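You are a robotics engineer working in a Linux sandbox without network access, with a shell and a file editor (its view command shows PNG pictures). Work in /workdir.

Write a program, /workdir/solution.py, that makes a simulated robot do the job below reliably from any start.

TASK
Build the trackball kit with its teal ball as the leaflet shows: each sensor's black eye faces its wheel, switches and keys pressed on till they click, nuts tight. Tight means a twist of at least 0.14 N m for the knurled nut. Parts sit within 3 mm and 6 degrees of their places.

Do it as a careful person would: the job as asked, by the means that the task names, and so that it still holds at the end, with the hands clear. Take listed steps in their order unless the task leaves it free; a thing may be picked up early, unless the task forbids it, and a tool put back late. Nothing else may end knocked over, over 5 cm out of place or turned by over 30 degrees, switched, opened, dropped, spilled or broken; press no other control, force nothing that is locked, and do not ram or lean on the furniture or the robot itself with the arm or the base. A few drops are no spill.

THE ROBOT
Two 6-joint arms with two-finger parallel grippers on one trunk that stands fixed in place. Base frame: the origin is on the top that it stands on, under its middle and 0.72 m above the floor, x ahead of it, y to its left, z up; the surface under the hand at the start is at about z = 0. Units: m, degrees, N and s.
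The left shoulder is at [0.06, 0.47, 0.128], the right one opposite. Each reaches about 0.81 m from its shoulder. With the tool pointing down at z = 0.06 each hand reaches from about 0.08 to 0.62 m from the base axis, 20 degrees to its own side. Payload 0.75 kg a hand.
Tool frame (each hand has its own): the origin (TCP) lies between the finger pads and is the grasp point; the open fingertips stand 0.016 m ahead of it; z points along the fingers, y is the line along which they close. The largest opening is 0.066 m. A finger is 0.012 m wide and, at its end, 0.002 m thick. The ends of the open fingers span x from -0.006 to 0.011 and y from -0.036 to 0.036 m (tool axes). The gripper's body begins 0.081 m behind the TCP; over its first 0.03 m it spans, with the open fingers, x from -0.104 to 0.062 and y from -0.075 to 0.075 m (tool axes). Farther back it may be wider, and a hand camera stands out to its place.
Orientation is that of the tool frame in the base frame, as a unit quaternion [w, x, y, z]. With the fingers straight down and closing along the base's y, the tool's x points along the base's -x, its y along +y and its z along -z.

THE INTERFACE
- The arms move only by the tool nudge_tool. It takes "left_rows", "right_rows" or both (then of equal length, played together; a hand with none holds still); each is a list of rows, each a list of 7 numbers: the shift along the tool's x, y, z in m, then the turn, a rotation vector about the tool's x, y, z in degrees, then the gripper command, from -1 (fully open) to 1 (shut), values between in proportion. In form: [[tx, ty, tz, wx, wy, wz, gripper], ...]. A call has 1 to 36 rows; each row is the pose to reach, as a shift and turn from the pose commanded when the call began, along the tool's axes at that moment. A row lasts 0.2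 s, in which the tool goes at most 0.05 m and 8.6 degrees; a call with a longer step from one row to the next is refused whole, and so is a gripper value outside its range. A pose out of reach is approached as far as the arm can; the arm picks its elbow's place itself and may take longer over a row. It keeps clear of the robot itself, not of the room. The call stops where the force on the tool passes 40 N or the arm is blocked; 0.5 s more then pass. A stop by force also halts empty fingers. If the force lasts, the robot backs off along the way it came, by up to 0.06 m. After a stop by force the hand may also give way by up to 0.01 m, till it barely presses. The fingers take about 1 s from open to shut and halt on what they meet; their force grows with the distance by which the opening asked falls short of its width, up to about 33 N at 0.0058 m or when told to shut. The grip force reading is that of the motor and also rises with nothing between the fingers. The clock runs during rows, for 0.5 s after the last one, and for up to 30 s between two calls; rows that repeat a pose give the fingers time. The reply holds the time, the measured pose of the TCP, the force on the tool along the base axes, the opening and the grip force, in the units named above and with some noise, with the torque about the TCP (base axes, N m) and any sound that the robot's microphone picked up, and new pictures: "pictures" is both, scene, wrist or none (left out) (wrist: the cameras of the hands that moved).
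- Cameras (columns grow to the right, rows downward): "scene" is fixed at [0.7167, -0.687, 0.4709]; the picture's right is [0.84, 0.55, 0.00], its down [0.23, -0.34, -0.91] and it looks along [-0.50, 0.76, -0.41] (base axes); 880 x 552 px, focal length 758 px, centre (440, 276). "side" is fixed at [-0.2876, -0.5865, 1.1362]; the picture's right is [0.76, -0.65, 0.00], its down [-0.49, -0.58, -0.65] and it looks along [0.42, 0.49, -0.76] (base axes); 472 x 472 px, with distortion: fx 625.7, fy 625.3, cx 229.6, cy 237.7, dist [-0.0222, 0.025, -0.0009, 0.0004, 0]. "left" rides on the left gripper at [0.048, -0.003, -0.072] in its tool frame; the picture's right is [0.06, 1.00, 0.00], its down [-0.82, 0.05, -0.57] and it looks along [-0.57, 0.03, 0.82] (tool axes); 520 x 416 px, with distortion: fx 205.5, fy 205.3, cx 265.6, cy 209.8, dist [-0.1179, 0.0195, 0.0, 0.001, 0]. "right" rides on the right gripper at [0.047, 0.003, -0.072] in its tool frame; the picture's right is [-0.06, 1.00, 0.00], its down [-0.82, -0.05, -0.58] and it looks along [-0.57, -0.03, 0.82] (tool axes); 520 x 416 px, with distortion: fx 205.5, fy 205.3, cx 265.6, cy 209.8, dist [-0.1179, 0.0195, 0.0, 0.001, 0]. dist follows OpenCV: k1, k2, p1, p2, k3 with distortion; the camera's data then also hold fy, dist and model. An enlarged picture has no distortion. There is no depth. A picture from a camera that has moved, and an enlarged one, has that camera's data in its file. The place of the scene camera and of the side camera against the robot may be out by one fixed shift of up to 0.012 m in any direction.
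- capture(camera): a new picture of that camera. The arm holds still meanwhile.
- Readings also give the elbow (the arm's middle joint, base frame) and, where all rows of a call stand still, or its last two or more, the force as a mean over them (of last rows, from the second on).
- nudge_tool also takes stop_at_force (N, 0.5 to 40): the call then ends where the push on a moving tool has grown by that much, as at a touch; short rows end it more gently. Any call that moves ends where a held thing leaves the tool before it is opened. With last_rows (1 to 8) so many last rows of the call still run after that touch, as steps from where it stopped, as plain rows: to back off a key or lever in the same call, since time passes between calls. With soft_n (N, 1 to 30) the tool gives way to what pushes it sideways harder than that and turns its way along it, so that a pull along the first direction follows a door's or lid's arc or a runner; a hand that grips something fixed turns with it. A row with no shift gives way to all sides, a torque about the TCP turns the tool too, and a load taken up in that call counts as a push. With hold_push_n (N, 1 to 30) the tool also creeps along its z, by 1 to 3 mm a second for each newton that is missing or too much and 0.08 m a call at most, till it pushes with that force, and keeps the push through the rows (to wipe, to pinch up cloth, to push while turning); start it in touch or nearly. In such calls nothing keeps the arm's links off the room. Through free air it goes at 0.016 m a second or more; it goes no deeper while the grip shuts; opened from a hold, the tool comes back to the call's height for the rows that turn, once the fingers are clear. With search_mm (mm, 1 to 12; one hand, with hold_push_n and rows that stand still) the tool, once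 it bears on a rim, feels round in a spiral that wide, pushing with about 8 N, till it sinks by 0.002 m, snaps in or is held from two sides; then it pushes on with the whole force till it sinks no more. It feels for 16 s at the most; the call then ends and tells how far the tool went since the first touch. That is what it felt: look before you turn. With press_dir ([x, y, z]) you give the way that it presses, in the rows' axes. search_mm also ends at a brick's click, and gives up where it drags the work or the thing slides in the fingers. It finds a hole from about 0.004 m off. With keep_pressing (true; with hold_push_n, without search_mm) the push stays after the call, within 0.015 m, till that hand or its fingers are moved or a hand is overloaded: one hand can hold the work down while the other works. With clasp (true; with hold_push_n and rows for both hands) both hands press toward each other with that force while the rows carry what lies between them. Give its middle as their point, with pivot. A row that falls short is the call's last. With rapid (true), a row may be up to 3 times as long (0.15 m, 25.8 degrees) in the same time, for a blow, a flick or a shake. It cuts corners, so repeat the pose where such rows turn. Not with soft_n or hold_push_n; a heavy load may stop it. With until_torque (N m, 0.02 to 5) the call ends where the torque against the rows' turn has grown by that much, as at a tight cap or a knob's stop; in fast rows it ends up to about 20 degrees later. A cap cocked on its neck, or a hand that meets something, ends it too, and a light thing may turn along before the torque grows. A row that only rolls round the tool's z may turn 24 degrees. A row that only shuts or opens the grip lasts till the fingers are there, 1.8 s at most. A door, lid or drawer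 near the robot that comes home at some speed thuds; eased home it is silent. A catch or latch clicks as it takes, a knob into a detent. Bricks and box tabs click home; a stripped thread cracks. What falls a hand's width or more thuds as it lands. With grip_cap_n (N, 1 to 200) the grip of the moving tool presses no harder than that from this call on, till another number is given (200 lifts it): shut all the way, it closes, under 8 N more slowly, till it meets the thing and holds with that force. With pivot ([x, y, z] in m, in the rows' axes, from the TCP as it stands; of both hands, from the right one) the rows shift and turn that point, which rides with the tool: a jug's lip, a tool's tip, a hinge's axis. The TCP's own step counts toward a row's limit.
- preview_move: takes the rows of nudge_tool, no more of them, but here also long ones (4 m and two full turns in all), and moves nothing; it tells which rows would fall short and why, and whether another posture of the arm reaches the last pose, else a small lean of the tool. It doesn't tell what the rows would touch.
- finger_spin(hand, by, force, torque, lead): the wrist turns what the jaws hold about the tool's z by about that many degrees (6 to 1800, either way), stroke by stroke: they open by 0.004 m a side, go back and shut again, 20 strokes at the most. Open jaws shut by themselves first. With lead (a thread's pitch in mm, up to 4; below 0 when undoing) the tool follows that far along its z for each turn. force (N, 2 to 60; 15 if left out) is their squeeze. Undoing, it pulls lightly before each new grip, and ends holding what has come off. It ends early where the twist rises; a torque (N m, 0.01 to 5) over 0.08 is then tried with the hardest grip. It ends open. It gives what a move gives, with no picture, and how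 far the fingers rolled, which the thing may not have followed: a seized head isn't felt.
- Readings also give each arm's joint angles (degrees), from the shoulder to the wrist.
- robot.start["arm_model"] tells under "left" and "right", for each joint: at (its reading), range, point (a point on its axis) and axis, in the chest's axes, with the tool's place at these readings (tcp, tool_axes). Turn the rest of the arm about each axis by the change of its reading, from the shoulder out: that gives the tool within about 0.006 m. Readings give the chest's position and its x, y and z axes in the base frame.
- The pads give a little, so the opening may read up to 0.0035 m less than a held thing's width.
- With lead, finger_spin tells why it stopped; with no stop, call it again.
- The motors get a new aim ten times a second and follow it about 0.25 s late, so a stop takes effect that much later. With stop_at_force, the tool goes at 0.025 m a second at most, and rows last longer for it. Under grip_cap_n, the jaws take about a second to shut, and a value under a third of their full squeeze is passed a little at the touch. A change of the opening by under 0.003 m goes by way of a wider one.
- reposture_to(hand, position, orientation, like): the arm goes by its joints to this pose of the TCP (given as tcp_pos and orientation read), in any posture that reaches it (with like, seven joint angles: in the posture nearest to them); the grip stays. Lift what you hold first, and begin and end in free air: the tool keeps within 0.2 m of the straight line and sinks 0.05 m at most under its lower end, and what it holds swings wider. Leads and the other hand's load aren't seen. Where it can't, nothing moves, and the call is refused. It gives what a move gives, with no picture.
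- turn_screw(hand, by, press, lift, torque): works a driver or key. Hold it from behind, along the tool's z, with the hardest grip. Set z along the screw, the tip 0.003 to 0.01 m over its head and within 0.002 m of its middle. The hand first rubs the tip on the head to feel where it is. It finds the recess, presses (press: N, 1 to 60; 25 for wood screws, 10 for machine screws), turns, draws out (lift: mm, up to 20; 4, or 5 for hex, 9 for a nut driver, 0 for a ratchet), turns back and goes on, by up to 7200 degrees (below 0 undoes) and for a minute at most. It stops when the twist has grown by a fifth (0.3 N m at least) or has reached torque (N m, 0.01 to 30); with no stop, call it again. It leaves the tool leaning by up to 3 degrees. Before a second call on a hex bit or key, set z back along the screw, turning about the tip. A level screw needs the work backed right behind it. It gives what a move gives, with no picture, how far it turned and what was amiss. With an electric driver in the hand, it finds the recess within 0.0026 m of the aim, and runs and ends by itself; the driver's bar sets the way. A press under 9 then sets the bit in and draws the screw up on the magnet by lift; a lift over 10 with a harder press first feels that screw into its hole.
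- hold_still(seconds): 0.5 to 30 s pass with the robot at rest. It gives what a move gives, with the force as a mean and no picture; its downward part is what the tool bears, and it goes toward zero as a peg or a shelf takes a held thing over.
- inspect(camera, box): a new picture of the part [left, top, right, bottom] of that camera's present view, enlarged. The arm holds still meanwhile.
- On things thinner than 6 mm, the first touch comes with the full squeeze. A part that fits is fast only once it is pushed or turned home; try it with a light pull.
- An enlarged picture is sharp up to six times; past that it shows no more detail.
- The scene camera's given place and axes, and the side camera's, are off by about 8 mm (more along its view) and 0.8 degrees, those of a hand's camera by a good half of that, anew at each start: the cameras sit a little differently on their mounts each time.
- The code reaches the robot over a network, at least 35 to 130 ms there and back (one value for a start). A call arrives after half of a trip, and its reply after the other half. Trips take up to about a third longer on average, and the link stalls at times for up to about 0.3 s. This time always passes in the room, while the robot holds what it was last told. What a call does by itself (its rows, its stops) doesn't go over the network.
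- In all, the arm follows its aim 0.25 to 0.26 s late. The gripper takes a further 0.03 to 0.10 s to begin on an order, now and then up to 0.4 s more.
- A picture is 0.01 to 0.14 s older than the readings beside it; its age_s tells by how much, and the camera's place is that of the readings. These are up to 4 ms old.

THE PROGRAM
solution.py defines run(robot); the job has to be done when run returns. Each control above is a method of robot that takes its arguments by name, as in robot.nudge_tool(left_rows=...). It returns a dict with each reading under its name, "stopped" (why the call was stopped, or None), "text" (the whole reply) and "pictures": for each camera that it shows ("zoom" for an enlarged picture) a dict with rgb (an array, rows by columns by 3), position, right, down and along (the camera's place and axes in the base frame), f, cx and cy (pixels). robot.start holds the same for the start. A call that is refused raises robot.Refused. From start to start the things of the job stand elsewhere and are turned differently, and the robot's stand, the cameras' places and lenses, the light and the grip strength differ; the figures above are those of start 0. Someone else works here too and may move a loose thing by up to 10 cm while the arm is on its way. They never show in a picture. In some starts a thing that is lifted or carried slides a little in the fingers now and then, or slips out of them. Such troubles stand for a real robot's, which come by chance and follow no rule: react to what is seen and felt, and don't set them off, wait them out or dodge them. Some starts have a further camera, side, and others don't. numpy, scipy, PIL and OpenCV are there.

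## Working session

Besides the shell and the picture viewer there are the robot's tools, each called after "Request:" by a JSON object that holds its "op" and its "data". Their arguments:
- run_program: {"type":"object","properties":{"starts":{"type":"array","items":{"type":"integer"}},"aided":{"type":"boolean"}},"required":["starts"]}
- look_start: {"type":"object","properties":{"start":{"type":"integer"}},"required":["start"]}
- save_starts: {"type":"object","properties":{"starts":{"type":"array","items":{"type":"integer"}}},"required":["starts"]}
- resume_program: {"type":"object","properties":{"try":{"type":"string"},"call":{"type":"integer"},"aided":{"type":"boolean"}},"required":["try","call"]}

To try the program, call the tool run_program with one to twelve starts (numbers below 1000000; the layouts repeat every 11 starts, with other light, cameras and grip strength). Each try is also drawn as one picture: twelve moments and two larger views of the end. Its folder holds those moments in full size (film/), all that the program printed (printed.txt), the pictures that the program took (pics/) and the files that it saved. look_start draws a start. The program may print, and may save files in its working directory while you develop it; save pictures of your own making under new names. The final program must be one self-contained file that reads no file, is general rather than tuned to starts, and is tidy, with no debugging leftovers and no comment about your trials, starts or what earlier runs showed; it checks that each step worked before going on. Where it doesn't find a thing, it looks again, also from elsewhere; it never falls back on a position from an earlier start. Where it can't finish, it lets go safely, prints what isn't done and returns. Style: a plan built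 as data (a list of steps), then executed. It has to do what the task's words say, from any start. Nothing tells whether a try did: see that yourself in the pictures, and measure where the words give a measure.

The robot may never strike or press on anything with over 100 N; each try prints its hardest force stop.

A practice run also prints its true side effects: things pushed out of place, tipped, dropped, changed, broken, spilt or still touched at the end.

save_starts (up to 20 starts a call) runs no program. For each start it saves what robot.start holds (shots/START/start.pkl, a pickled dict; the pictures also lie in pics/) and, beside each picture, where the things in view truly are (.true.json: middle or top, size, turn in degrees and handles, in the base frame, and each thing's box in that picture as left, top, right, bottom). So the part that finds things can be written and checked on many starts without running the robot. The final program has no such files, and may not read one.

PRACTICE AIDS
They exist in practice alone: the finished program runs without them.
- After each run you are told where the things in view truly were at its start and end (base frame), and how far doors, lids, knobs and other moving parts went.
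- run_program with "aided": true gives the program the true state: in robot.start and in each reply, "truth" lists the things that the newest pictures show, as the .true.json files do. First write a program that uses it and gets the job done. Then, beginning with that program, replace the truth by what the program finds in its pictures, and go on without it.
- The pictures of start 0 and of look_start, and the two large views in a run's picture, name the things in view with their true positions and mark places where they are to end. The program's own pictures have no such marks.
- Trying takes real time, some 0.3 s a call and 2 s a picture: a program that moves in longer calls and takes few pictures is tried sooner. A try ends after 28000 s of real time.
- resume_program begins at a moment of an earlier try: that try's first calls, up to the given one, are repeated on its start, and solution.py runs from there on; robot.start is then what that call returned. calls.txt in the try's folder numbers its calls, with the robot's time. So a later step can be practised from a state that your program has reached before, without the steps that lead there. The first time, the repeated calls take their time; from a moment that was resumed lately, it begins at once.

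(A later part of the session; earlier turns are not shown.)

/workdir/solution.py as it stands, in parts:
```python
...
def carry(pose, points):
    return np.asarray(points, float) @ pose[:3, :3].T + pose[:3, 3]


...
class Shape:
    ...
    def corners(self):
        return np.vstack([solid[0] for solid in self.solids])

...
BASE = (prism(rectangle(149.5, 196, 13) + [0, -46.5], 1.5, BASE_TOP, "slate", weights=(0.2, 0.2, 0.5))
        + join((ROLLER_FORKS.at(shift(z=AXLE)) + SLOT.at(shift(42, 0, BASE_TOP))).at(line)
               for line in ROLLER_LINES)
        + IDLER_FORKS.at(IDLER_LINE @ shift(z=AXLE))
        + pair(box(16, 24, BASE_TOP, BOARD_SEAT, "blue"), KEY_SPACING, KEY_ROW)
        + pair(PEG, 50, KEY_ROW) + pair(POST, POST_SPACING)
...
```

```bash
cd /workdir && sed -n 1555,1996p solution.py
```

```text
    first, second = kind.symmetries[here.symmetry[hold]], kind.symmetries[there.symmetry[hold]]
    return Route(arms[hold[0]], first @ kind.grips[hold[1]], kind.widths[hold[1]], (here.gap[hold], there.gap[hold]),
                 there.pose @ second @ inverse(first), there.where, total.min() + RELAY_COST * paring)


def plan_route(arms, bench, thing, step):
    """A route that keeps clear of everything, else one on which the fingers may brush the thing's neighbours."""
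    for paring in (0, 3, 7, 11):
        route = cheapest_route(arms, bench, thing, step, paring)
        if np.isfinite(route.cost):
            break
    return route


# ---------------------------------------------------------------- building

CONFIRMED = 0.42  # the least quality of a fit at close range
FAINT, PLAIN = 0.36, 0.6  # the same where the thing's likeness is good, and where it is poor
ATTEMPTS = 9
ASIDES = ((0, 0), (0, 0), (0.9, 0), (-0.9, 0), (0, 0.9), (0, -0.9))  # a part that won't go in is offered off centre
TALLEST_PART = 52.0  # hands cross above this everywhere, since loose things may have been moved
HOUSING = 95.0  # a shoulder's housing overhangs the table this far from its axis
TUG = 2.0  # how far a switch or key is pulled to try it, well short of the length of the board's pegs
NUT_WIDTH = 20.0
STROKE = 130.0  # a nut is turned from this angle of the wrist on one side to the same on the other
TIGHT_TWIST, AMPLE_TWIST = 0.19, 0.27  # N m; a tight nut takes 0.14, the rest allows for the reading's noise


@dataclass
class Load:
    """A thing in the fingers, with its pose in the tool's frame."""
    thing: Thing
    route: Route
    in_hand: np.ndarray
    width: float
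    quality: float = 0.75

    def tool_for(self, pose):
        return pose @ inverse(self.in_hand)


class Builder:
    def __init__(self, robot):
        self.robot = robot
        self.sounds = []  # heard during the present step
        self.arms = [Arm(robot, side, self.sounds) for side in ("left", "right")]
        self.bench = Bench(self.arms)
        self.scout = Scout(self.arms, self.bench)
        self.arm, self.load = self.arms[0], None
        self.remaining = list(PLAN)
        self.seat = None  # of the present step's part, once it sits there
        self.fast = False  # whether that part has held against a pull

    def travel(self, target):
        """Rise, cross over everything on the way, and come down on the target."""
        arm, start = self.arm, self.arm.pose
        self.scout.make_way(arm)
        relief = Relief(self.bench.shape(), self.bench.clutter)
        heights = np.maximum(np.maximum(relief.padded, relief.clutter), TALLEST_PART)
        points = np.vstack([HAND_POINTS, fill(finger_shape(arm.width), (3, 2, 3))])
        if self.load:
            points = np.vstack([points, carry(self.load.in_hand, self.load.thing.kind.shape.corners())])
        inward = [shift(np.clip(LANE_X - pose[0, 3], -80, 100)) @ pose for pose in (start, target)]
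        ways = []
        for way in ([], inward[:1], inward[1:], inward):
            way = [start, *way, target]
            poses = np.vstack([arm.links.between(a, b, np.linspace(0, 1, 20)) for a, b in itertools.pairwise(way)])
            level = (poses[:, 2, 3] - relief.headroom(heights, poses, points)).max() + 12
            if all(arm.leeway(pose) > 0 for pose in way[1:-1]):
                ways.append((level + 25 * len(way), min(level, LANE_Z), way))
        _, level, way = min(ways, key=lambda option: option[0])
        way = [shift(z=max(0.0, level - pose[2, 3])) @ pose for pose in way]
        arm.move(*way, target)

    def measure(self, thing, deviation, afresh=False):
        """Bring the thing's pose up to date from a close look; give how far it changed."""
        kind, before = thing.kind, thing.pose
        if before[2, 2] < 0.99 and not kind.axle:
            deviation = np.maximum(deviation, spread(0, 0, deviation[0], 3, 3, 0))
        view = self.arm.look(thing.middle, kind.radius + 2.5 * deviation[0] + 3)
        blockers = self.bench.around(thing.middle, without=thing)
        found = judge(view, kind, track(view, kind.shape, thing.pose, deviation, blockers), blockers)
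        if afresh:
            other = recognise(view, kind, thing.middle, 20, blockers, kind in self.bench.upset and not found.evident)
            found = other if other.likeness > found.likeness + 0.05 else found
        least = FAINT if found.likeness > RECOGNISED else CONFIRMED if found.likeness > 0.7 * RECOGNISED else PLAIN
        if found.quality < least:
            self.bench.discard(thing)
            raise Setback(f"the {kind.name} is not where it was seen")
        thing.pose = found.pose
        return np.linalg.norm(carry(thing.pose, kind.hull) - carry(before, kind.hull), axis=1).max()

    def hover(self, thing, route, height):
        """The route's hold on the thing, raised until the fingertips are that high above it."""
        tool = thing.pose @ route.grip
        return shift(z=thing.shape.corners()[:, 2].max() + height - carry(tool, TIPS)[2]) @ tool

    def approach(self, step):
        """Bring a hand over the handiest part for the step; give the part and its route."""
        self.scout.locate([later.kind for later in self.remaining])
        for _ in range(3):
            things = [thing for thing in self.bench.loose if thing.kind is step.kind]
            if not things:
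                raise Setback(f"no {step.kind.name} was found")
            astray = [thing for thing in things if length((thing.pose - self.bench.base @ step.seat)[:3, 3]) < 40]
            options = [(thing, plan_route(self.arms, self.bench, thing, step)) for thing in astray or things]
            thing, route = min(options, key=lambda option: option[1].cost)
            if not np.isfinite(route.cost):
                self.bench.discard(thing)
                raise Setback(f"no hand can get hold of the {step.kind.name}")
            self.arm = route.arm
            self.arm.set_opening(route.width + 2 * route.gaps[0])
            self.travel(self.hover(thing, route, 25 + 0.6 * thing.kind.radius))
            if self.measure(thing, spread(6, 6, 3, 1, 1, 5), afresh=True) < 12:
                return thing, route
        raise Setback(f"the {step.kind.name} does not stay in one place")

    def pick(self, thing, route):
        arm = self.arm
        arm.move(self.hover(thing, route, 8))
        self.measure(thing, spread(2, 2, 2, 0.7, 0.7, 3))
        self.bench.upset.append(thing.kind)
        arm.lower(shift(z=3) @ thing.pose @ route.grip)
        self.measure(thing, spread(1.5, 1.5, 1, 0.5, 0.5, 2))
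        arm.lower(thing.pose @ route.grip)
        arm.relax()
        arm.set_opening(0)
        if not -5 < arm.width - route.width < 2.5:
            self.bench.misgrips.append(thing.pose @ route.grip)
            raise Setback(f"the fingers did not close on the {thing.kind.name}")
        self.load = Load(thing, route, inverse(route.grip), arm.width)
        self.bench.loose.remove(thing)
        arm.move(shift(z=18) @ arm.pose, pace=5)
        self.check_hold()
        if thing.kind.axle and self.drags_forks():
            self.sink(thing.pose)
            self.let_go()
            raise Setback(f"the fingers caught a fork beside the {thing.kind.name}")
        self.draw_clear()

    def draw_clear(self):
        """Draw the load out sideways if it lies under the housing of a shoulder."""
        hull = carry(self.arm.pose @ self.load.in_hand, self.load.thing.kind.hull)
        for other in self.arms:
            corners = (hull - other.links.shoulder)[:, :2]
            outward = unit(corners.mean(0))
            if (covered := HOUSING - (corners @ outward).min()) > 0:
                self.arm.move(shift(*covered * outward) @ self.arm.pose, pace=8)

    def drags_forks(self):
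        self.measure_load()
        pose = self.arm.pose @ self.load.in_hand
        sight = self.arm.look(pose[:3, 3], 30), IDLER_FORKS, self.load.thing.kind.shape.at(pose).only_solids()
        return refine([sight], pose, spread(1, 1, 1, 5, 5, 2)).quality > CONFIRMED + 0.05

    def holds_load(self):
        return self.arm.width > self.load.width - 4

    def check_hold(self):
        if not self.holds_load():
            raise Setback(f"the {self.load.thing.kind.name} slipped out of the fingers")

    def measure_load(self):
        """Bring the pose in the hand up to date."""
        self.check_hold()
        arm, load, kind = self.arm, self.load, self.load.thing.kind
        view = arm.look(carry(arm.pose @ load.in_hand, kind.middle), kind.radius + 8)
        view = view.placed(arm.mount, finger_shape(arm.width).only_solids())
        fit = track(view, kind.shape, load.in_hand, spread(1.5, 0.7, 1.2, 3, 4, 5), level=False)
        if fit.quality < load.quality - 0.08:
            pivot = shift(PAD, 0, FINGERTIP - 3)
            guesses = [pivot @ spin(y=swing) @ inverse(pivot) @ load.in_hand for swing in range(-36, 37, 9)]
            fits = [track(view, kind.shape, guess, spread(4, 0.7, 3, 3, 5, 2), level=False) for guess in guesses]
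            fit = max([fit] + [other for other in fits if other.quality > fit.quality + 0.06], key=lambda f: f.quality)
        if fit.quality < CONFIRMED:
            raise Setback(f"the {kind.name} is not seen well in the fingers")
        load.in_hand, load.quality = fit.pose, fit.quality

    def measure_kit(self, spot, kit_pose, deviation, blockers=None, portion=None):
        """The pose of the kit, or of a portion of it, as this hand sees it from here; best known near the spot."""
        arm = self.arm
        view = arm.look(spot, max(60, self.remaining[0].kind.radius + 20))
        blockers = blockers or self.load.thing.kind.shape.at(arm.pose @ self.load.in_hand)
        centre = frame(kit_pose, spot)
        shape = (portion or self.bench.kit).at(inverse(centre) @ kit_pose)
        fit = track(view, shape, centre, deviation, blockers.only_solids())
        if fit.quality < CONFIRMED:
            raise Setback("the base is not where it was seen")
        return fit.pose @ inverse(centre) @ kit_pose

    def sink(self, target, firmest=2.0, beyond=3.0):
        """Lower the load until it rests on something, at most a little beyond the target."""
        arm, tool, push = self.arm, self.load.tool_for(target), 0.0
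        while push <= firmest and (left := arm.pose[2, 3] - tool[2, 3]) > -beyond and self.holds_load():
            sunk = arm.steer(tool, min(2.5, left + beyond + 1), self.load.in_hand[:3, 3], push=push, free=False)
            push = push + 2 if sunk < 0.8 else max(push - 2, 0) if sunk > 3.5 else push

    def let_go(self):
        arm, load = self.arm, self.load
        arm.relax(keep=0.6 if self.latched() else -0.3)
        load.thing.pose, self.load = arm.pose @ load.in_hand, None
        self.bench.loose.append(load.thing)
        arm.set_opening(load.route.width + 2 * load.route.gaps[1])
        arm.move(self.hover(load.thing, load.route, 8), pace=6)

    def set_down(self, target):
        self.travel(self.load.tool_for(shift(z=20) @ target))
        self.check_hold()
        self.arm.move(self.load.tool_for(shift(z=9) @ target))
        self.sink(target)
        self.let_go()

    def insert(self, step, seat):
        """Line the load up over its seat by sight and lower it in; give the kit's pose as seen from here."""
        arm, load, kit_pose = self.arm, self.load, self.bench.base
        self.travel(load.tool_for(shift(z=step.entry + 25) @ kit_pose @ seat))
        self.measure_load()
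        kit_pose = self.measure_kit((kit_pose @ seat)[:3, 3], kit_pose, spread(3, 3, 1.5, 0.5, 0.5, 1.5))
        for aside in ASIDES:
            if arm.leeway(load.tool_for(shift(z=step.drop) @ kit_pose @ seat)) < -2:
                raise Setback(f"the {step.name} has turned too far in the fingers")
            arm.move(load.tool_for(shift(z=step.entry + 14) @ kit_pose @ seat))
            arm.lower(load.tool_for(shift(z=step.entry + 6) @ kit_pose @ seat), load.in_hand[:3, 3])
            self.measure_load()
            kit_pose = self.measure_kit((kit_pose @ seat)[:3, 3], kit_pose, spread(1, 1, 1, 0.4, 0.4, 0.7))
            target = shift(*aside, step.drop) @ kit_pose @ seat
            if step.kind is BALLS:
                arm.lower(load.tool_for(target))
                return kit_pose
            self.sink(target, firmest=4, beyond=1.3)
            if not self.holds_load():
                return kit_pose
            self.measure_load()
            if step.finish == "click" and self.height_over(target) < step.entry - 2.5:
                self.press(load.tool_for(target), load.in_hand[:3, 3])
                if not self.latched():
                    self.tug(target, kit_pose)
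            if not self.is_home(target):
                arm.relax()
            if self.is_home(target):
                return kit_pose
            arm.move(shift(z=step.entry + 5 - self.height_over(target)) @ arm.pose, pace=5)
        raise Setback(f"the {step.name} does not go in")

    def height_over(self, target):
        return self.arm.pose[2, 3] - self.load.tool_for(target)[2, 3]

    def is_home(self, target):
        return self.height_over(target) < 2.5 or self.latched()

    def latched(self):
        heard = " ".join(self.sounds)
        return self.remaining[0].finish == "click" and (self.fast or heard.rfind("snap") > heard.rfind("pop"))

    def height_over_board(self, spot, kit_pose):
        board = join(part.shape for part in self.bench.seated if abs(part.pose[1, 3] - KEY_ROW) < 1)
        pose = self.measure_kit(spot, kit_pose, spread(1.5, 1.5, 3, 1.5, 1.5, 1), portion=board)
        return self.arm.pose[2, 3] - carry(pose @ inverse(kit_pose), spot)[2]

    def tug(self, target, kit_pose):
        """Pull lightly at a load that gave no click: if the board comes along on its pegs, it is fast all the same."""
        arm, spot = self.arm, target[:3, 3]
        start, before = arm.pose, self.height_over_board(spot, kit_pose)
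        for rise in np.linspace(1.2, 4.5, 15):
            arm.steer(start, -rise, self.load.in_hand[:3, 3], free=False)
            if arm.pose[2, 3] > start[2, 3] + TUG:
                self.fast = self.height_over_board(spot, kit_pose) < before + TUG / 2
                break
        self.sink(target, firmest=4, beyond=1.3)

    def press(self, tool, point):
        """Press down with a point of the tool, ever harder until a click is heard, and once more after that."""
        for force in (7, 10, 14):
            home = self.latched()
            self.arm.steer(tool, 2.0, point, push=force, free=False)
            if home:
                break

    def press_on_top(self, thing):
        """Press a thing that is no longer held with the tips of the shut fingers."""
        arm, opening = self.arm, self.arm.width
        top = np.r_[thing.middle[:2], thing.shape.corners()[:, 2].max()]
        tool = shift(*(top - carry(arm.pose, TIPS))) @ arm.pose
        arm.set_opening(0)
        arm.lower(shift(z=1.5) @ tool)
        self.press(tool, TIPS)
        arm.move(shift(z=8) @ tool, pace=5)
        arm.set_opening(opening)

    def round_nut(self, nut):
        """The hand upright over the nut, with its present roll and the fingertips low on the knurl."""
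        arm = self.arm
        angles = arm.angles_for(shift(*nut.pose[:3, 3]) @ DOWN @ shift(z=-FINGERTIP - 3))
        return arm.pose_at(np.r_[angles[:5], arm.angles[5]])

    def wrench(self, friction):
        """Turn the held nut on by degrees, until it resists amply or the fingers slip; give the greatest twist."""
        arm, start, twists = self.arm, self.arm.pose, [0.0]
        while (len(twists) < 12 and max(twists) < AMPLE_TWIST and arm.width > NUT_WIDTH - 2
               and length((arm.pose - start)[:2, 3]) < 2):
            twists.append(arm.inch() - friction)
        return max(twists)

    def tighten(self, nut):
        """Screw the nut down in strokes, each lined up by sight, until it has resisted amply or twice enough."""
        arm = self.arm
        arm.set_opening(NUT_WIDTH + 14)
        self.travel(shift(z=22) @ self.round_nut(nut))
        friction = np.mean([arm.inch() for _ in range(5)][1:])
        self.measure(nut, spread(3, 3, 2, 0.5, 0.5, 5))
        arm.lower(self.round_nut(nut))
        arm.roll_freely(STROKE)
        twists = [0.0]
        for _ in range(24):
            self.measure(nut, spread(2, 2, 1.5, 0.5, 0.5, 5))
            arm.drive([self.round_nut(nut)], rest=True)
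            arm.set_opening(0)
            if abs(arm.width - NUT_WIDTH) > 2:
                raise Setback("the fingers did not close on the nut")
            arm.drive([arm.pose], push=2, free=False)
            resisted = arm.roll(np.degrees(arm.angles[5]) + STROKE, pace=11, until_torque=0.1)["stopped"]
            twists.append(self.wrench(friction) if resisted else 0.0)
            arm.relax()
            arm.set_opening(NUT_WIDTH + 14)
            arm.drive([self.round_nut(nut)], rest=True)
            arm.roll_freely(STROKE)
            if twists[-1] > AMPLE_TWIST or sorted(twists)[-2] > TIGHT_TWIST:
                arm.move(shift(z=20) @ arm.pose, pace=6)
                return
        raise Setback("the nut does not get tight")

    def faces_away(self, sensor):
        view, blockers = self.arm.look(sensor.middle, 25), self.bench.around(sensor.middle, without=sensor)
        right, wrong = (paint_agreement(view, SENSOR.at(sensor.pose @ spin(z=turn)), blockers) for turn in (0, 180))
        return wrong > right + 0.1

    def check_seat(self, thing, step, seat, kit_pose):
        thing.pose = kit_pose @ seat
        self.arm.move(shift(z=10 + 0.4 * thing.kind.radius) @ self.arm.pose)
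        kit_pose = self.measure_kit(thing.pose[:3, 3], kit_pose, spread(2, 2, 1, 0.4, 0.4, 2), thing.shape)
        self.bench.base = levelled(kit_pose)
        thing.pose = kit_pose @ seat
        self.measure(thing, spread(2, 2, 1, 3, 3, 5))
        offsets = carry(thing.pose, thing.kind.hull) - carry(kit_pose @ seat, thing.kind.hull)
        if not self.latched() and (offsets[:, 2].max() > step.slack or length(offsets.mean(0)[:2]) > 4):
            raise Setback(f"the {step.name} does not sit in its place")
        if step.kind is SENSORS and self.faces_away(thing):
            thing.pose = thing.pose @ spin(z=180)
            raise Setback(f"the {step.name} faces away from its wheel")
        if step.finish == "click" and not self.latched():
            raise Setback(f"the {step.name} has not clicked home")

    def place(self, step):
        """Bring a part to the step's seat; give the seat as the part came to be turned in it."""
        if self.latched():  # to take it again would pull the board out
            self.bench.loose = [thing for thing in self.bench.loose if thing.kind is not step.kind]
            return step.seat
        for _ in range(7):
            thing, route = self.approach(step)
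            self.pick(thing, route)
            if route.end == "table":
                self.measure_load()
                self.set_down(route.target)
                continue
            seat = shift(z=-step.drop) @ inverse(self.bench.base) @ route.target
            kit_pose = self.insert(step, seat)
            self.let_go()
            if route.end == "seat":
                if step.finish == "click" and not self.latched():
                    self.press_on_top(thing)
                self.check_seat(thing, step, seat, kit_pose)
                self.bench.loose.remove(thing)
                self.bench.upset.remove(thing.kind)
                return seat
        raise Setback(f"the {step.name} could not be turned the right way")

    def carry_out(self, step):
        seat = self.seat = self.place(step) if self.seat is None else self.seat
        if step.finish == "tighten":
            nut, seat = Thing(step.kind, self.bench.base @ seat), shift(z=-THREAD) @ seat
            self.tighten(nut)
            dragged = shift(*(nut.pose - self.bench.base @ seat)[:2, 3]) @ self.bench.base
            self.check_seat(nut, step, seat, dragged)
        self.bench.kit += step.kind.shape.at(seat)
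        self.bench.seated.append(Thing(step.kind, seat))
        self.seat, self.fast = None, False
        self.sounds.clear()

    def recover(self):
        """Get the hand clear, see where the kit stands, and set any load down on a free place of the table."""
        arm = self.arm
        if self.load and self.latched():
            self.let_go()
        elif self.load:
            arm.set_opening(0)
            self.load.width = arm.width
            if arm.width < 1:
                self.bench.lost.append(Thing(self.load.thing.kind, arm.pose))
                self.load = None
        else:
            arm.set_opening(arm.width + 8)
        arm.move(shift(z=np.clip(130 - arm.pose[2, 3], 0, 30)) @ arm.pose, pace=6)
        if self.bench.base is not None:
            self.scout.follow_base()
        if self.load:
            thing = self.load.thing
            [spot] = free_spots(Relief(self.bench.shape(), self.bench.clutter), thing.kind, [thing.middle[:2]])
            self.set_down(shift(*(spot - thing.middle[:2]), -thing.shape.corners()[:, 2].min()) @ thing.pose)

    def attempt(self, action):
        try:
            action()
        except (Setback, self.robot.Refused, np.linalg.LinAlgError) as setback:
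            print(f"setback: {setback}")
            return False
        return True

    def persist(self, action):
        """Try an action until it works, a few times at most, with the hands cleared after each failure."""
        for _ in range(ATTEMPTS):
            if self.attempt(action):
                return True
            if not any(self.attempt(self.recover) for _ in range(3)):
                break
        return False

    def survey(self):
        self.scout.calibrate()
        self.scout.take_stock([step.kind for step in self.remaining])

    def build(self):
        """Carry out the plan's steps in their order; give those that are left undone."""
        if self.persist(self.survey):
            while self.remaining and self.persist(lambda: self.carry_out(self.remaining[0])):
                self.remaining.pop(0)
        self.attempt(self.scout.make_way)
        return self.remaining


def run(robot):
    undone = Builder(robot).build()
    print("not done: " + ", ".join(step.name for step in undone) if undone else "the trackball is built")
```

```bash
cd /workdir && python3 - <<'E'
import numpy as np, solution as S
# true end poses (x, y, turn): base, roller, roller, idler, sensor, sensor, plate, ring, ball, board, rest, nut, nut, switch, switch, cap
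D={319:"284 39 -89;321 64 -178;355 30 -89;313 22 -44;356 -2 -89;288 63 -178;331 40 -89;331 39 0;330 40 0;255 39 -89;209 37 -89;332 -17 0;329 97 0;254 67 91;255 11 90;254 67 -179",
320:"302 1 -89;339 26 -179;373 -6 -89;332 -16 -44;307 26 -180;374 -40 -89;349 1 91;349 2 0;349 2 0;273 1 -89;228 1 -89;348 59 0;349 -55 0;273 29 91;274 -27 -89;273 29 -89",
321:"289 -10 -94;329 12 176;359 -25 -94;317 -30 -49;358 -57 -94;295 14 176;336 -13 -94;336 -13 0;336 -13 0;260 -8 -94;215 -5 -94;332 -70 0;340 43 0;262 20 86;259 -36 176;262 20 86",
322:"279 -6 -94;318 16 175;349 -20 -95;307 -25 -49;347 -53 -95;285 19 175;326 -9 -94;326 -9 0;325 -9 0;249 -3 -94;205 0 86;321 -66 0;330 47 0;252 24 -94;247 -31 -4;252 24 -94",
323:"310 82 -89;347 107 -178;381 74 -89;339 65 -44;314 106 -179;382 41 -89;357 83 -89;357 83 0;356 82 0;281 81 -89;235 80 91;355 139 0;357 25 0;280 109 -179;281 53 91;280 109 1",
324:"293 -15 -91;331 8 179;363 -26 -91;322 -33 134;363 -59 -91;297 9 179;339 -17 -91;339 -16 0;339 -16 0;263 -15 -91;218 -15 89;340 41 0;338 -73 0;263 13 90;262 -43 89;263 13 89",
325:"303 -30 3;276 7 -87;308 42 3;319 1 -132;341 44 3;278 -27 -87;301 16 3;300 17 0;300 17 0;304 -59 3;306 -105 -177;243 14 0;357 19 0;276 -61 93;331 -58 3;276 -61 -178",
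326:"325 11 -85;397 8 -85;360 39 -175;356 -4 -40;400 -25 -85;328 36 -175;372 15 -85;373 15 0;372 15 0;296 9 -85;251 5 95;367 72 0;377 -42 0;294 37 5;299 -19 -175;294 37 -175",
327:"299 -18 -86;335 9 -176;371 -23 -86;330 -34 139;302 7 -176;373 -55 -86;346 -14 -86;346 -14 0;346 -15 0;270 -20 -86;225 -23 94;342 42 0;349 -72 0;268 8 -176;272 -48 -176;268 8 -176",
328:"351 84 175;373 44 85;336 14 175;332 56 -139;376 77 85;304 16 176;348 37 -5;348 36 0;348 37 0;354 113 176;357 157 -5;291 42 0;405 33 0;381 110 175;326 115 85;381 110 175",
329:"309 -19 -90;346 6 -179;380 -28 -90;338 -37 135;313 5 -180;380 -61 -90;356 -18 -90;356 -19 0;355 -19 0;279 -20 -89;234 -20 91;355 38 0;356 -76 0;279 8 -90;280 -48 90;279 8 91"}
N="roller roller idler sensor sensor plate ring ball board rest nut nut switch switch cap".split()
sym=[360,360,180,360,360,180,0,0,360,180,0,0,90,90,90];R=[]
for n,s in D.items():
    a=np.array([p.split() for p in s.split(';')],float);t=np.radians(a[0,2]);M=np.array([[np.cos(t),-np.sin(t)],[np.sin(t),np.cos(t)]])
    r=np.c_[(a[1:,:2]-a[0,:2])@M,a[1:,2]-a[0,2]]
    for i in(0,3,10,12):
        if r[i,0]>r[i+1,0]: r[[i,i+1]]=r[[i+1,i]]
    R.append(r)
R=np.array(R)
seats=[(st.name,S.carry(st.seat,st.kind.middle)[:2],np.degrees(np.arctan2(st.seat[1,0],st.seat[0,0]))) for st in S.PLAN]
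for i,k in enumerate(N):
    m=np.median(R[:,i,:2],0);name,p,ang=min(seats,key=lambda s:np.linalg.norm(s[1]-m))
    da=np.abs((R[:,i,2]-ang+sym[i]/2)%sym[i]-sym[i]/2).max() if sym[i] else 0
    print(f"{k:7s} seat {p.round(1)} worst offset {np.linalg.norm(R[:,i,:2]-p,axis=1).max():.1f} mm, worst turn {da:.0f} deg")
E
rm -rf __pycache__; cmp solution.py runs/043_start319/solution.py
```

```text
roller  seat [ 9.2 24.5] worst offset 37.2 mm, worst turn 91 deg
roller  seat [ 9.2 24.5] worst offset 47.1 mm, worst turn 1 deg
idler   seat [ 9.2 24.5] worst offset 10.3 mm, worst turn 46 deg
sensor  seat [-24.5  -9.3] worst offset 14.7 mm, worst turn 1 deg
sensor  seat [42.  24.5] worst offset 47.6 mm, worst turn 1 deg
plate   seat [ 9.2 24.5] worst offset 24.8 mm, worst turn 0 deg
ring    seat [ 9.2 24.5] worst offset 25.8 mm, worst turn 0 deg
ball    seat [ 9.2 24.5] worst offset 24.8 mm, worst turn 0 deg
board   seat [ 17.3 -17.3] worst offset 22.3 mm, worst turn 45 deg
rest    seat [  0. -76.] worst offset 2.8 mm, worst turn 1 deg
nut     seat [-57.   0.] worst offset 47.2 mm, worst turn 0 deg
nut     seat [42.  24.5] worst offset 27.4 mm, worst turn 0 deg
switch  seat [-24.5 -42. ] worst offset 14.1 mm, worst turn 1 deg
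switch  seat [ 17.3 -17.3] worst offset 17.3 mm, worst turn 45 deg
cap     seat [-24.5 -42. ] worst offset 14.1 mm, worst turn 1 deg
```

```bash
cd /workdir && grep -n "^BASE\b\|^BASE " solution.py; python3 -B - <<'E'
import numpy as np, solution as S
D={319:"284 39 -89;321 64 -178;355 30 -89;313 22 -44;356 -2 -89;288 63 -178;331 40 -89;331 39 0;330 40 0;255 39 -89;209 37 -89;332 -17 0;329 97 0;254 67 91;255 11 90;254 67 -179",
320:"302 1 -89;339 26 -179;373 -6 -89;332 -16 -44;307 26 -180;374 -40 -89;349 1 91;349 2 0;349 2 0;273 1 -89;228 1 -89;348 59 0;349 -55 0;273 29 91;274 -27 -89;273 29 -89",
321:"289 -10 -94;329 12 176;359 -25 -94;317 -30 -49;358 -57 -94;295 14 176;336 -13 -94;336 -13 0;336 -13 0;260 -8 -94;215 -5 -94;332 -70 0;340 43 0;262 20 86;259 -36 176;262 20 86",
322:"279 -6 -94;318 16 175;349 -20 -95;307 -25 -49;347 -53 -95;285 19 175;326 -9 -94;326 -9 0;325 -9 0;249 -3 -94;205 0 86;321 -66 0;330 47 0;252 24 -94;247 -31 -4;252 24 -94",
323:"310 82 -89;347 107 -178;381 74 -89;339 65 -44;314 106 -179;382 41 -89;357 83 -89;357 83 0;356 82 0;281 81 -89;235 80 91;355 139 0;357 25 0;280 109 -179;281 53 91;280 109 1",
324:"293 -15 -91;331 8 179;363 -26 -91;322 -33 134;363 -59 -91;297 9 179;339 -17 -91;339 -16 0;339 -16 0;263 -15 -91;218 -15 89;340 41 0;338 -73 0;263 13 90;262 -43 89;263 13 89",
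325:"303 -30 3;276 7 -87;308 42 3;319 1 -132;341 44 3;278 -27 -87;301 16 3;300 17 0;300 17 0;304 -59 3;306 -105 -177;243 14 0;357 19 0;276 -61 93;331 -58 3;276 -61 -178",
326:"325 11 -85;397 8 -85;360 39 -175;356 -4 -40;400 -25 -85;328 36 -175;372 15 -85;373 15 0;372 15 0;296 9 -85;251 5 95;367 72 0;377 -42 0;294 37 5;299 -19 -175;294 37 -175",
327:"299 -18 -86;335 9 -176;371 -23 -86;330 -34 139;302 7 -176;373 -55 -86;346 -14 -86;346 -14 0;346 -15 0;270 -20 -86;225 -23 94;342 42 0;349 -72 0;268 8 -176;272 -48 -176;268 8 -176",
328:"351 84 175;373 44 85;336 14 175;332 56 -139;376 77 85;304 16 176;348 37 -5;348 36 0;348 37 0;354 113 176;357 157 -5;291 42 0;405 33 0;381 110 175;326 115 85;381 110 175",
329:"309 -19 -90;346 6 -179;380 -28 -90;338 -37 135;313 5 -180;380 -61 -90;356 -18 -90;356 -19 0;355 -19 0;279 -20 -89;234 -20 91;355 38 0;356 -76 0;279 8 -90;280 -48 90;279 8 91"}
N="roller roller idler sensor sensor plate ring ball board rest nut nut switch switch cap".split()
c=S.BASE.corners();mid=((c.min(0)+c.max(0))/2)[:2];print('base middle in the plan frame',mid)
sym=[360,360,180,360,360,180,0,0,360,180,0,0,90,90,90];R=[]
for n,s in D.items():
    a=np.array([p.split() for p in s.split(';')],float);t=np.radians(a[0,2]);M=np.array([[np.cos(t),-np.sin(t)],[np.sin(t),np.cos(t)]])
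    r=np.c_[(a[1:,:2]-a[0,:2])@M+mid,a[1:,2]-a[0,2]]
    for i in(0,3,10,12):
        if r[i,0]>r[i+1,0]: r[[i,i+1]]=r[[i+1,i]]
    R.append(r)
R=np.array(R)
seats=[(st.name,S.carry(st.seat,st.kind.middle)[:2],np.degrees(np.arctan2(st.seat[1,0],st.seat[0,0]))) for st in S.PLAN]
for i,k in enumerate(N):
    m=np.median(R[:,i,:2],0);name,p,ang=min(seats,key=lambda s:np.linalg.norm(s[1]-m))
    da=np.abs((R[:,i,2]-ang+sym[i]/2)%sym[i]-sym[i]/2).max() if sym[i] else 0
    print(f"{k:7s} seat {p.round(1)} worst offset {np.linalg.norm(R[:,i,:2]-p,axis=1).max():.1f} mm, worst turn {da:.0f} deg")
E
```

```text
267:BASE = (prism(rectangle(149.5, 196, 13) + [0, -46.5], 1.5, BASE_TOP, "slate", weights=(0.2, 0.2, 0.5))
base middle in the plan frame [  0.  -46.5]
roller  seat [-24.5  -9.3] worst offset 1.2 mm, worst turn 1 deg
roller  seat [ 9.2 24.5] worst offset 1.0 mm, worst turn 1 deg
idler   seat [ 17.3 -17.3] worst offset 1.0 mm, worst turn 1 deg
sensor  seat [-24.5 -42. ] worst offset 1.1 mm, worst turn 1 deg
sensor  seat [42.  24.5] worst offset 1.4 mm, worst turn 1 deg
plate   seat [-0.  0.] worst offset 1.3 mm, worst turn 0 deg
ring    seat [-0.  0.] worst offset 1.9 mm, worst turn 0 deg
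ball    seat [-0.  0.] worst offset 1.2 mm, worst turn 0 deg
board   seat [  0. -76.] worst offset 1.1 mm, worst turn 1 deg
rest    seat [   0.  -121.1] worst offset 1.4 mm, worst turn 1 deg
nut     seat [-57.   0.] worst offset 1.3 mm, worst turn 0 deg
nut     seat [57.  0.] worst offset 1.1 mm, worst turn 0 deg
switch  seat [-28. -76.] worst offset 1.1 mm, worst turn 1 deg
switch  seat [ 28. -76.] worst offset 1.5 mm, worst turn 1 deg
cap     seat [-28. -76.] worst offset 1.1 mm, worst turn 1 deg
```

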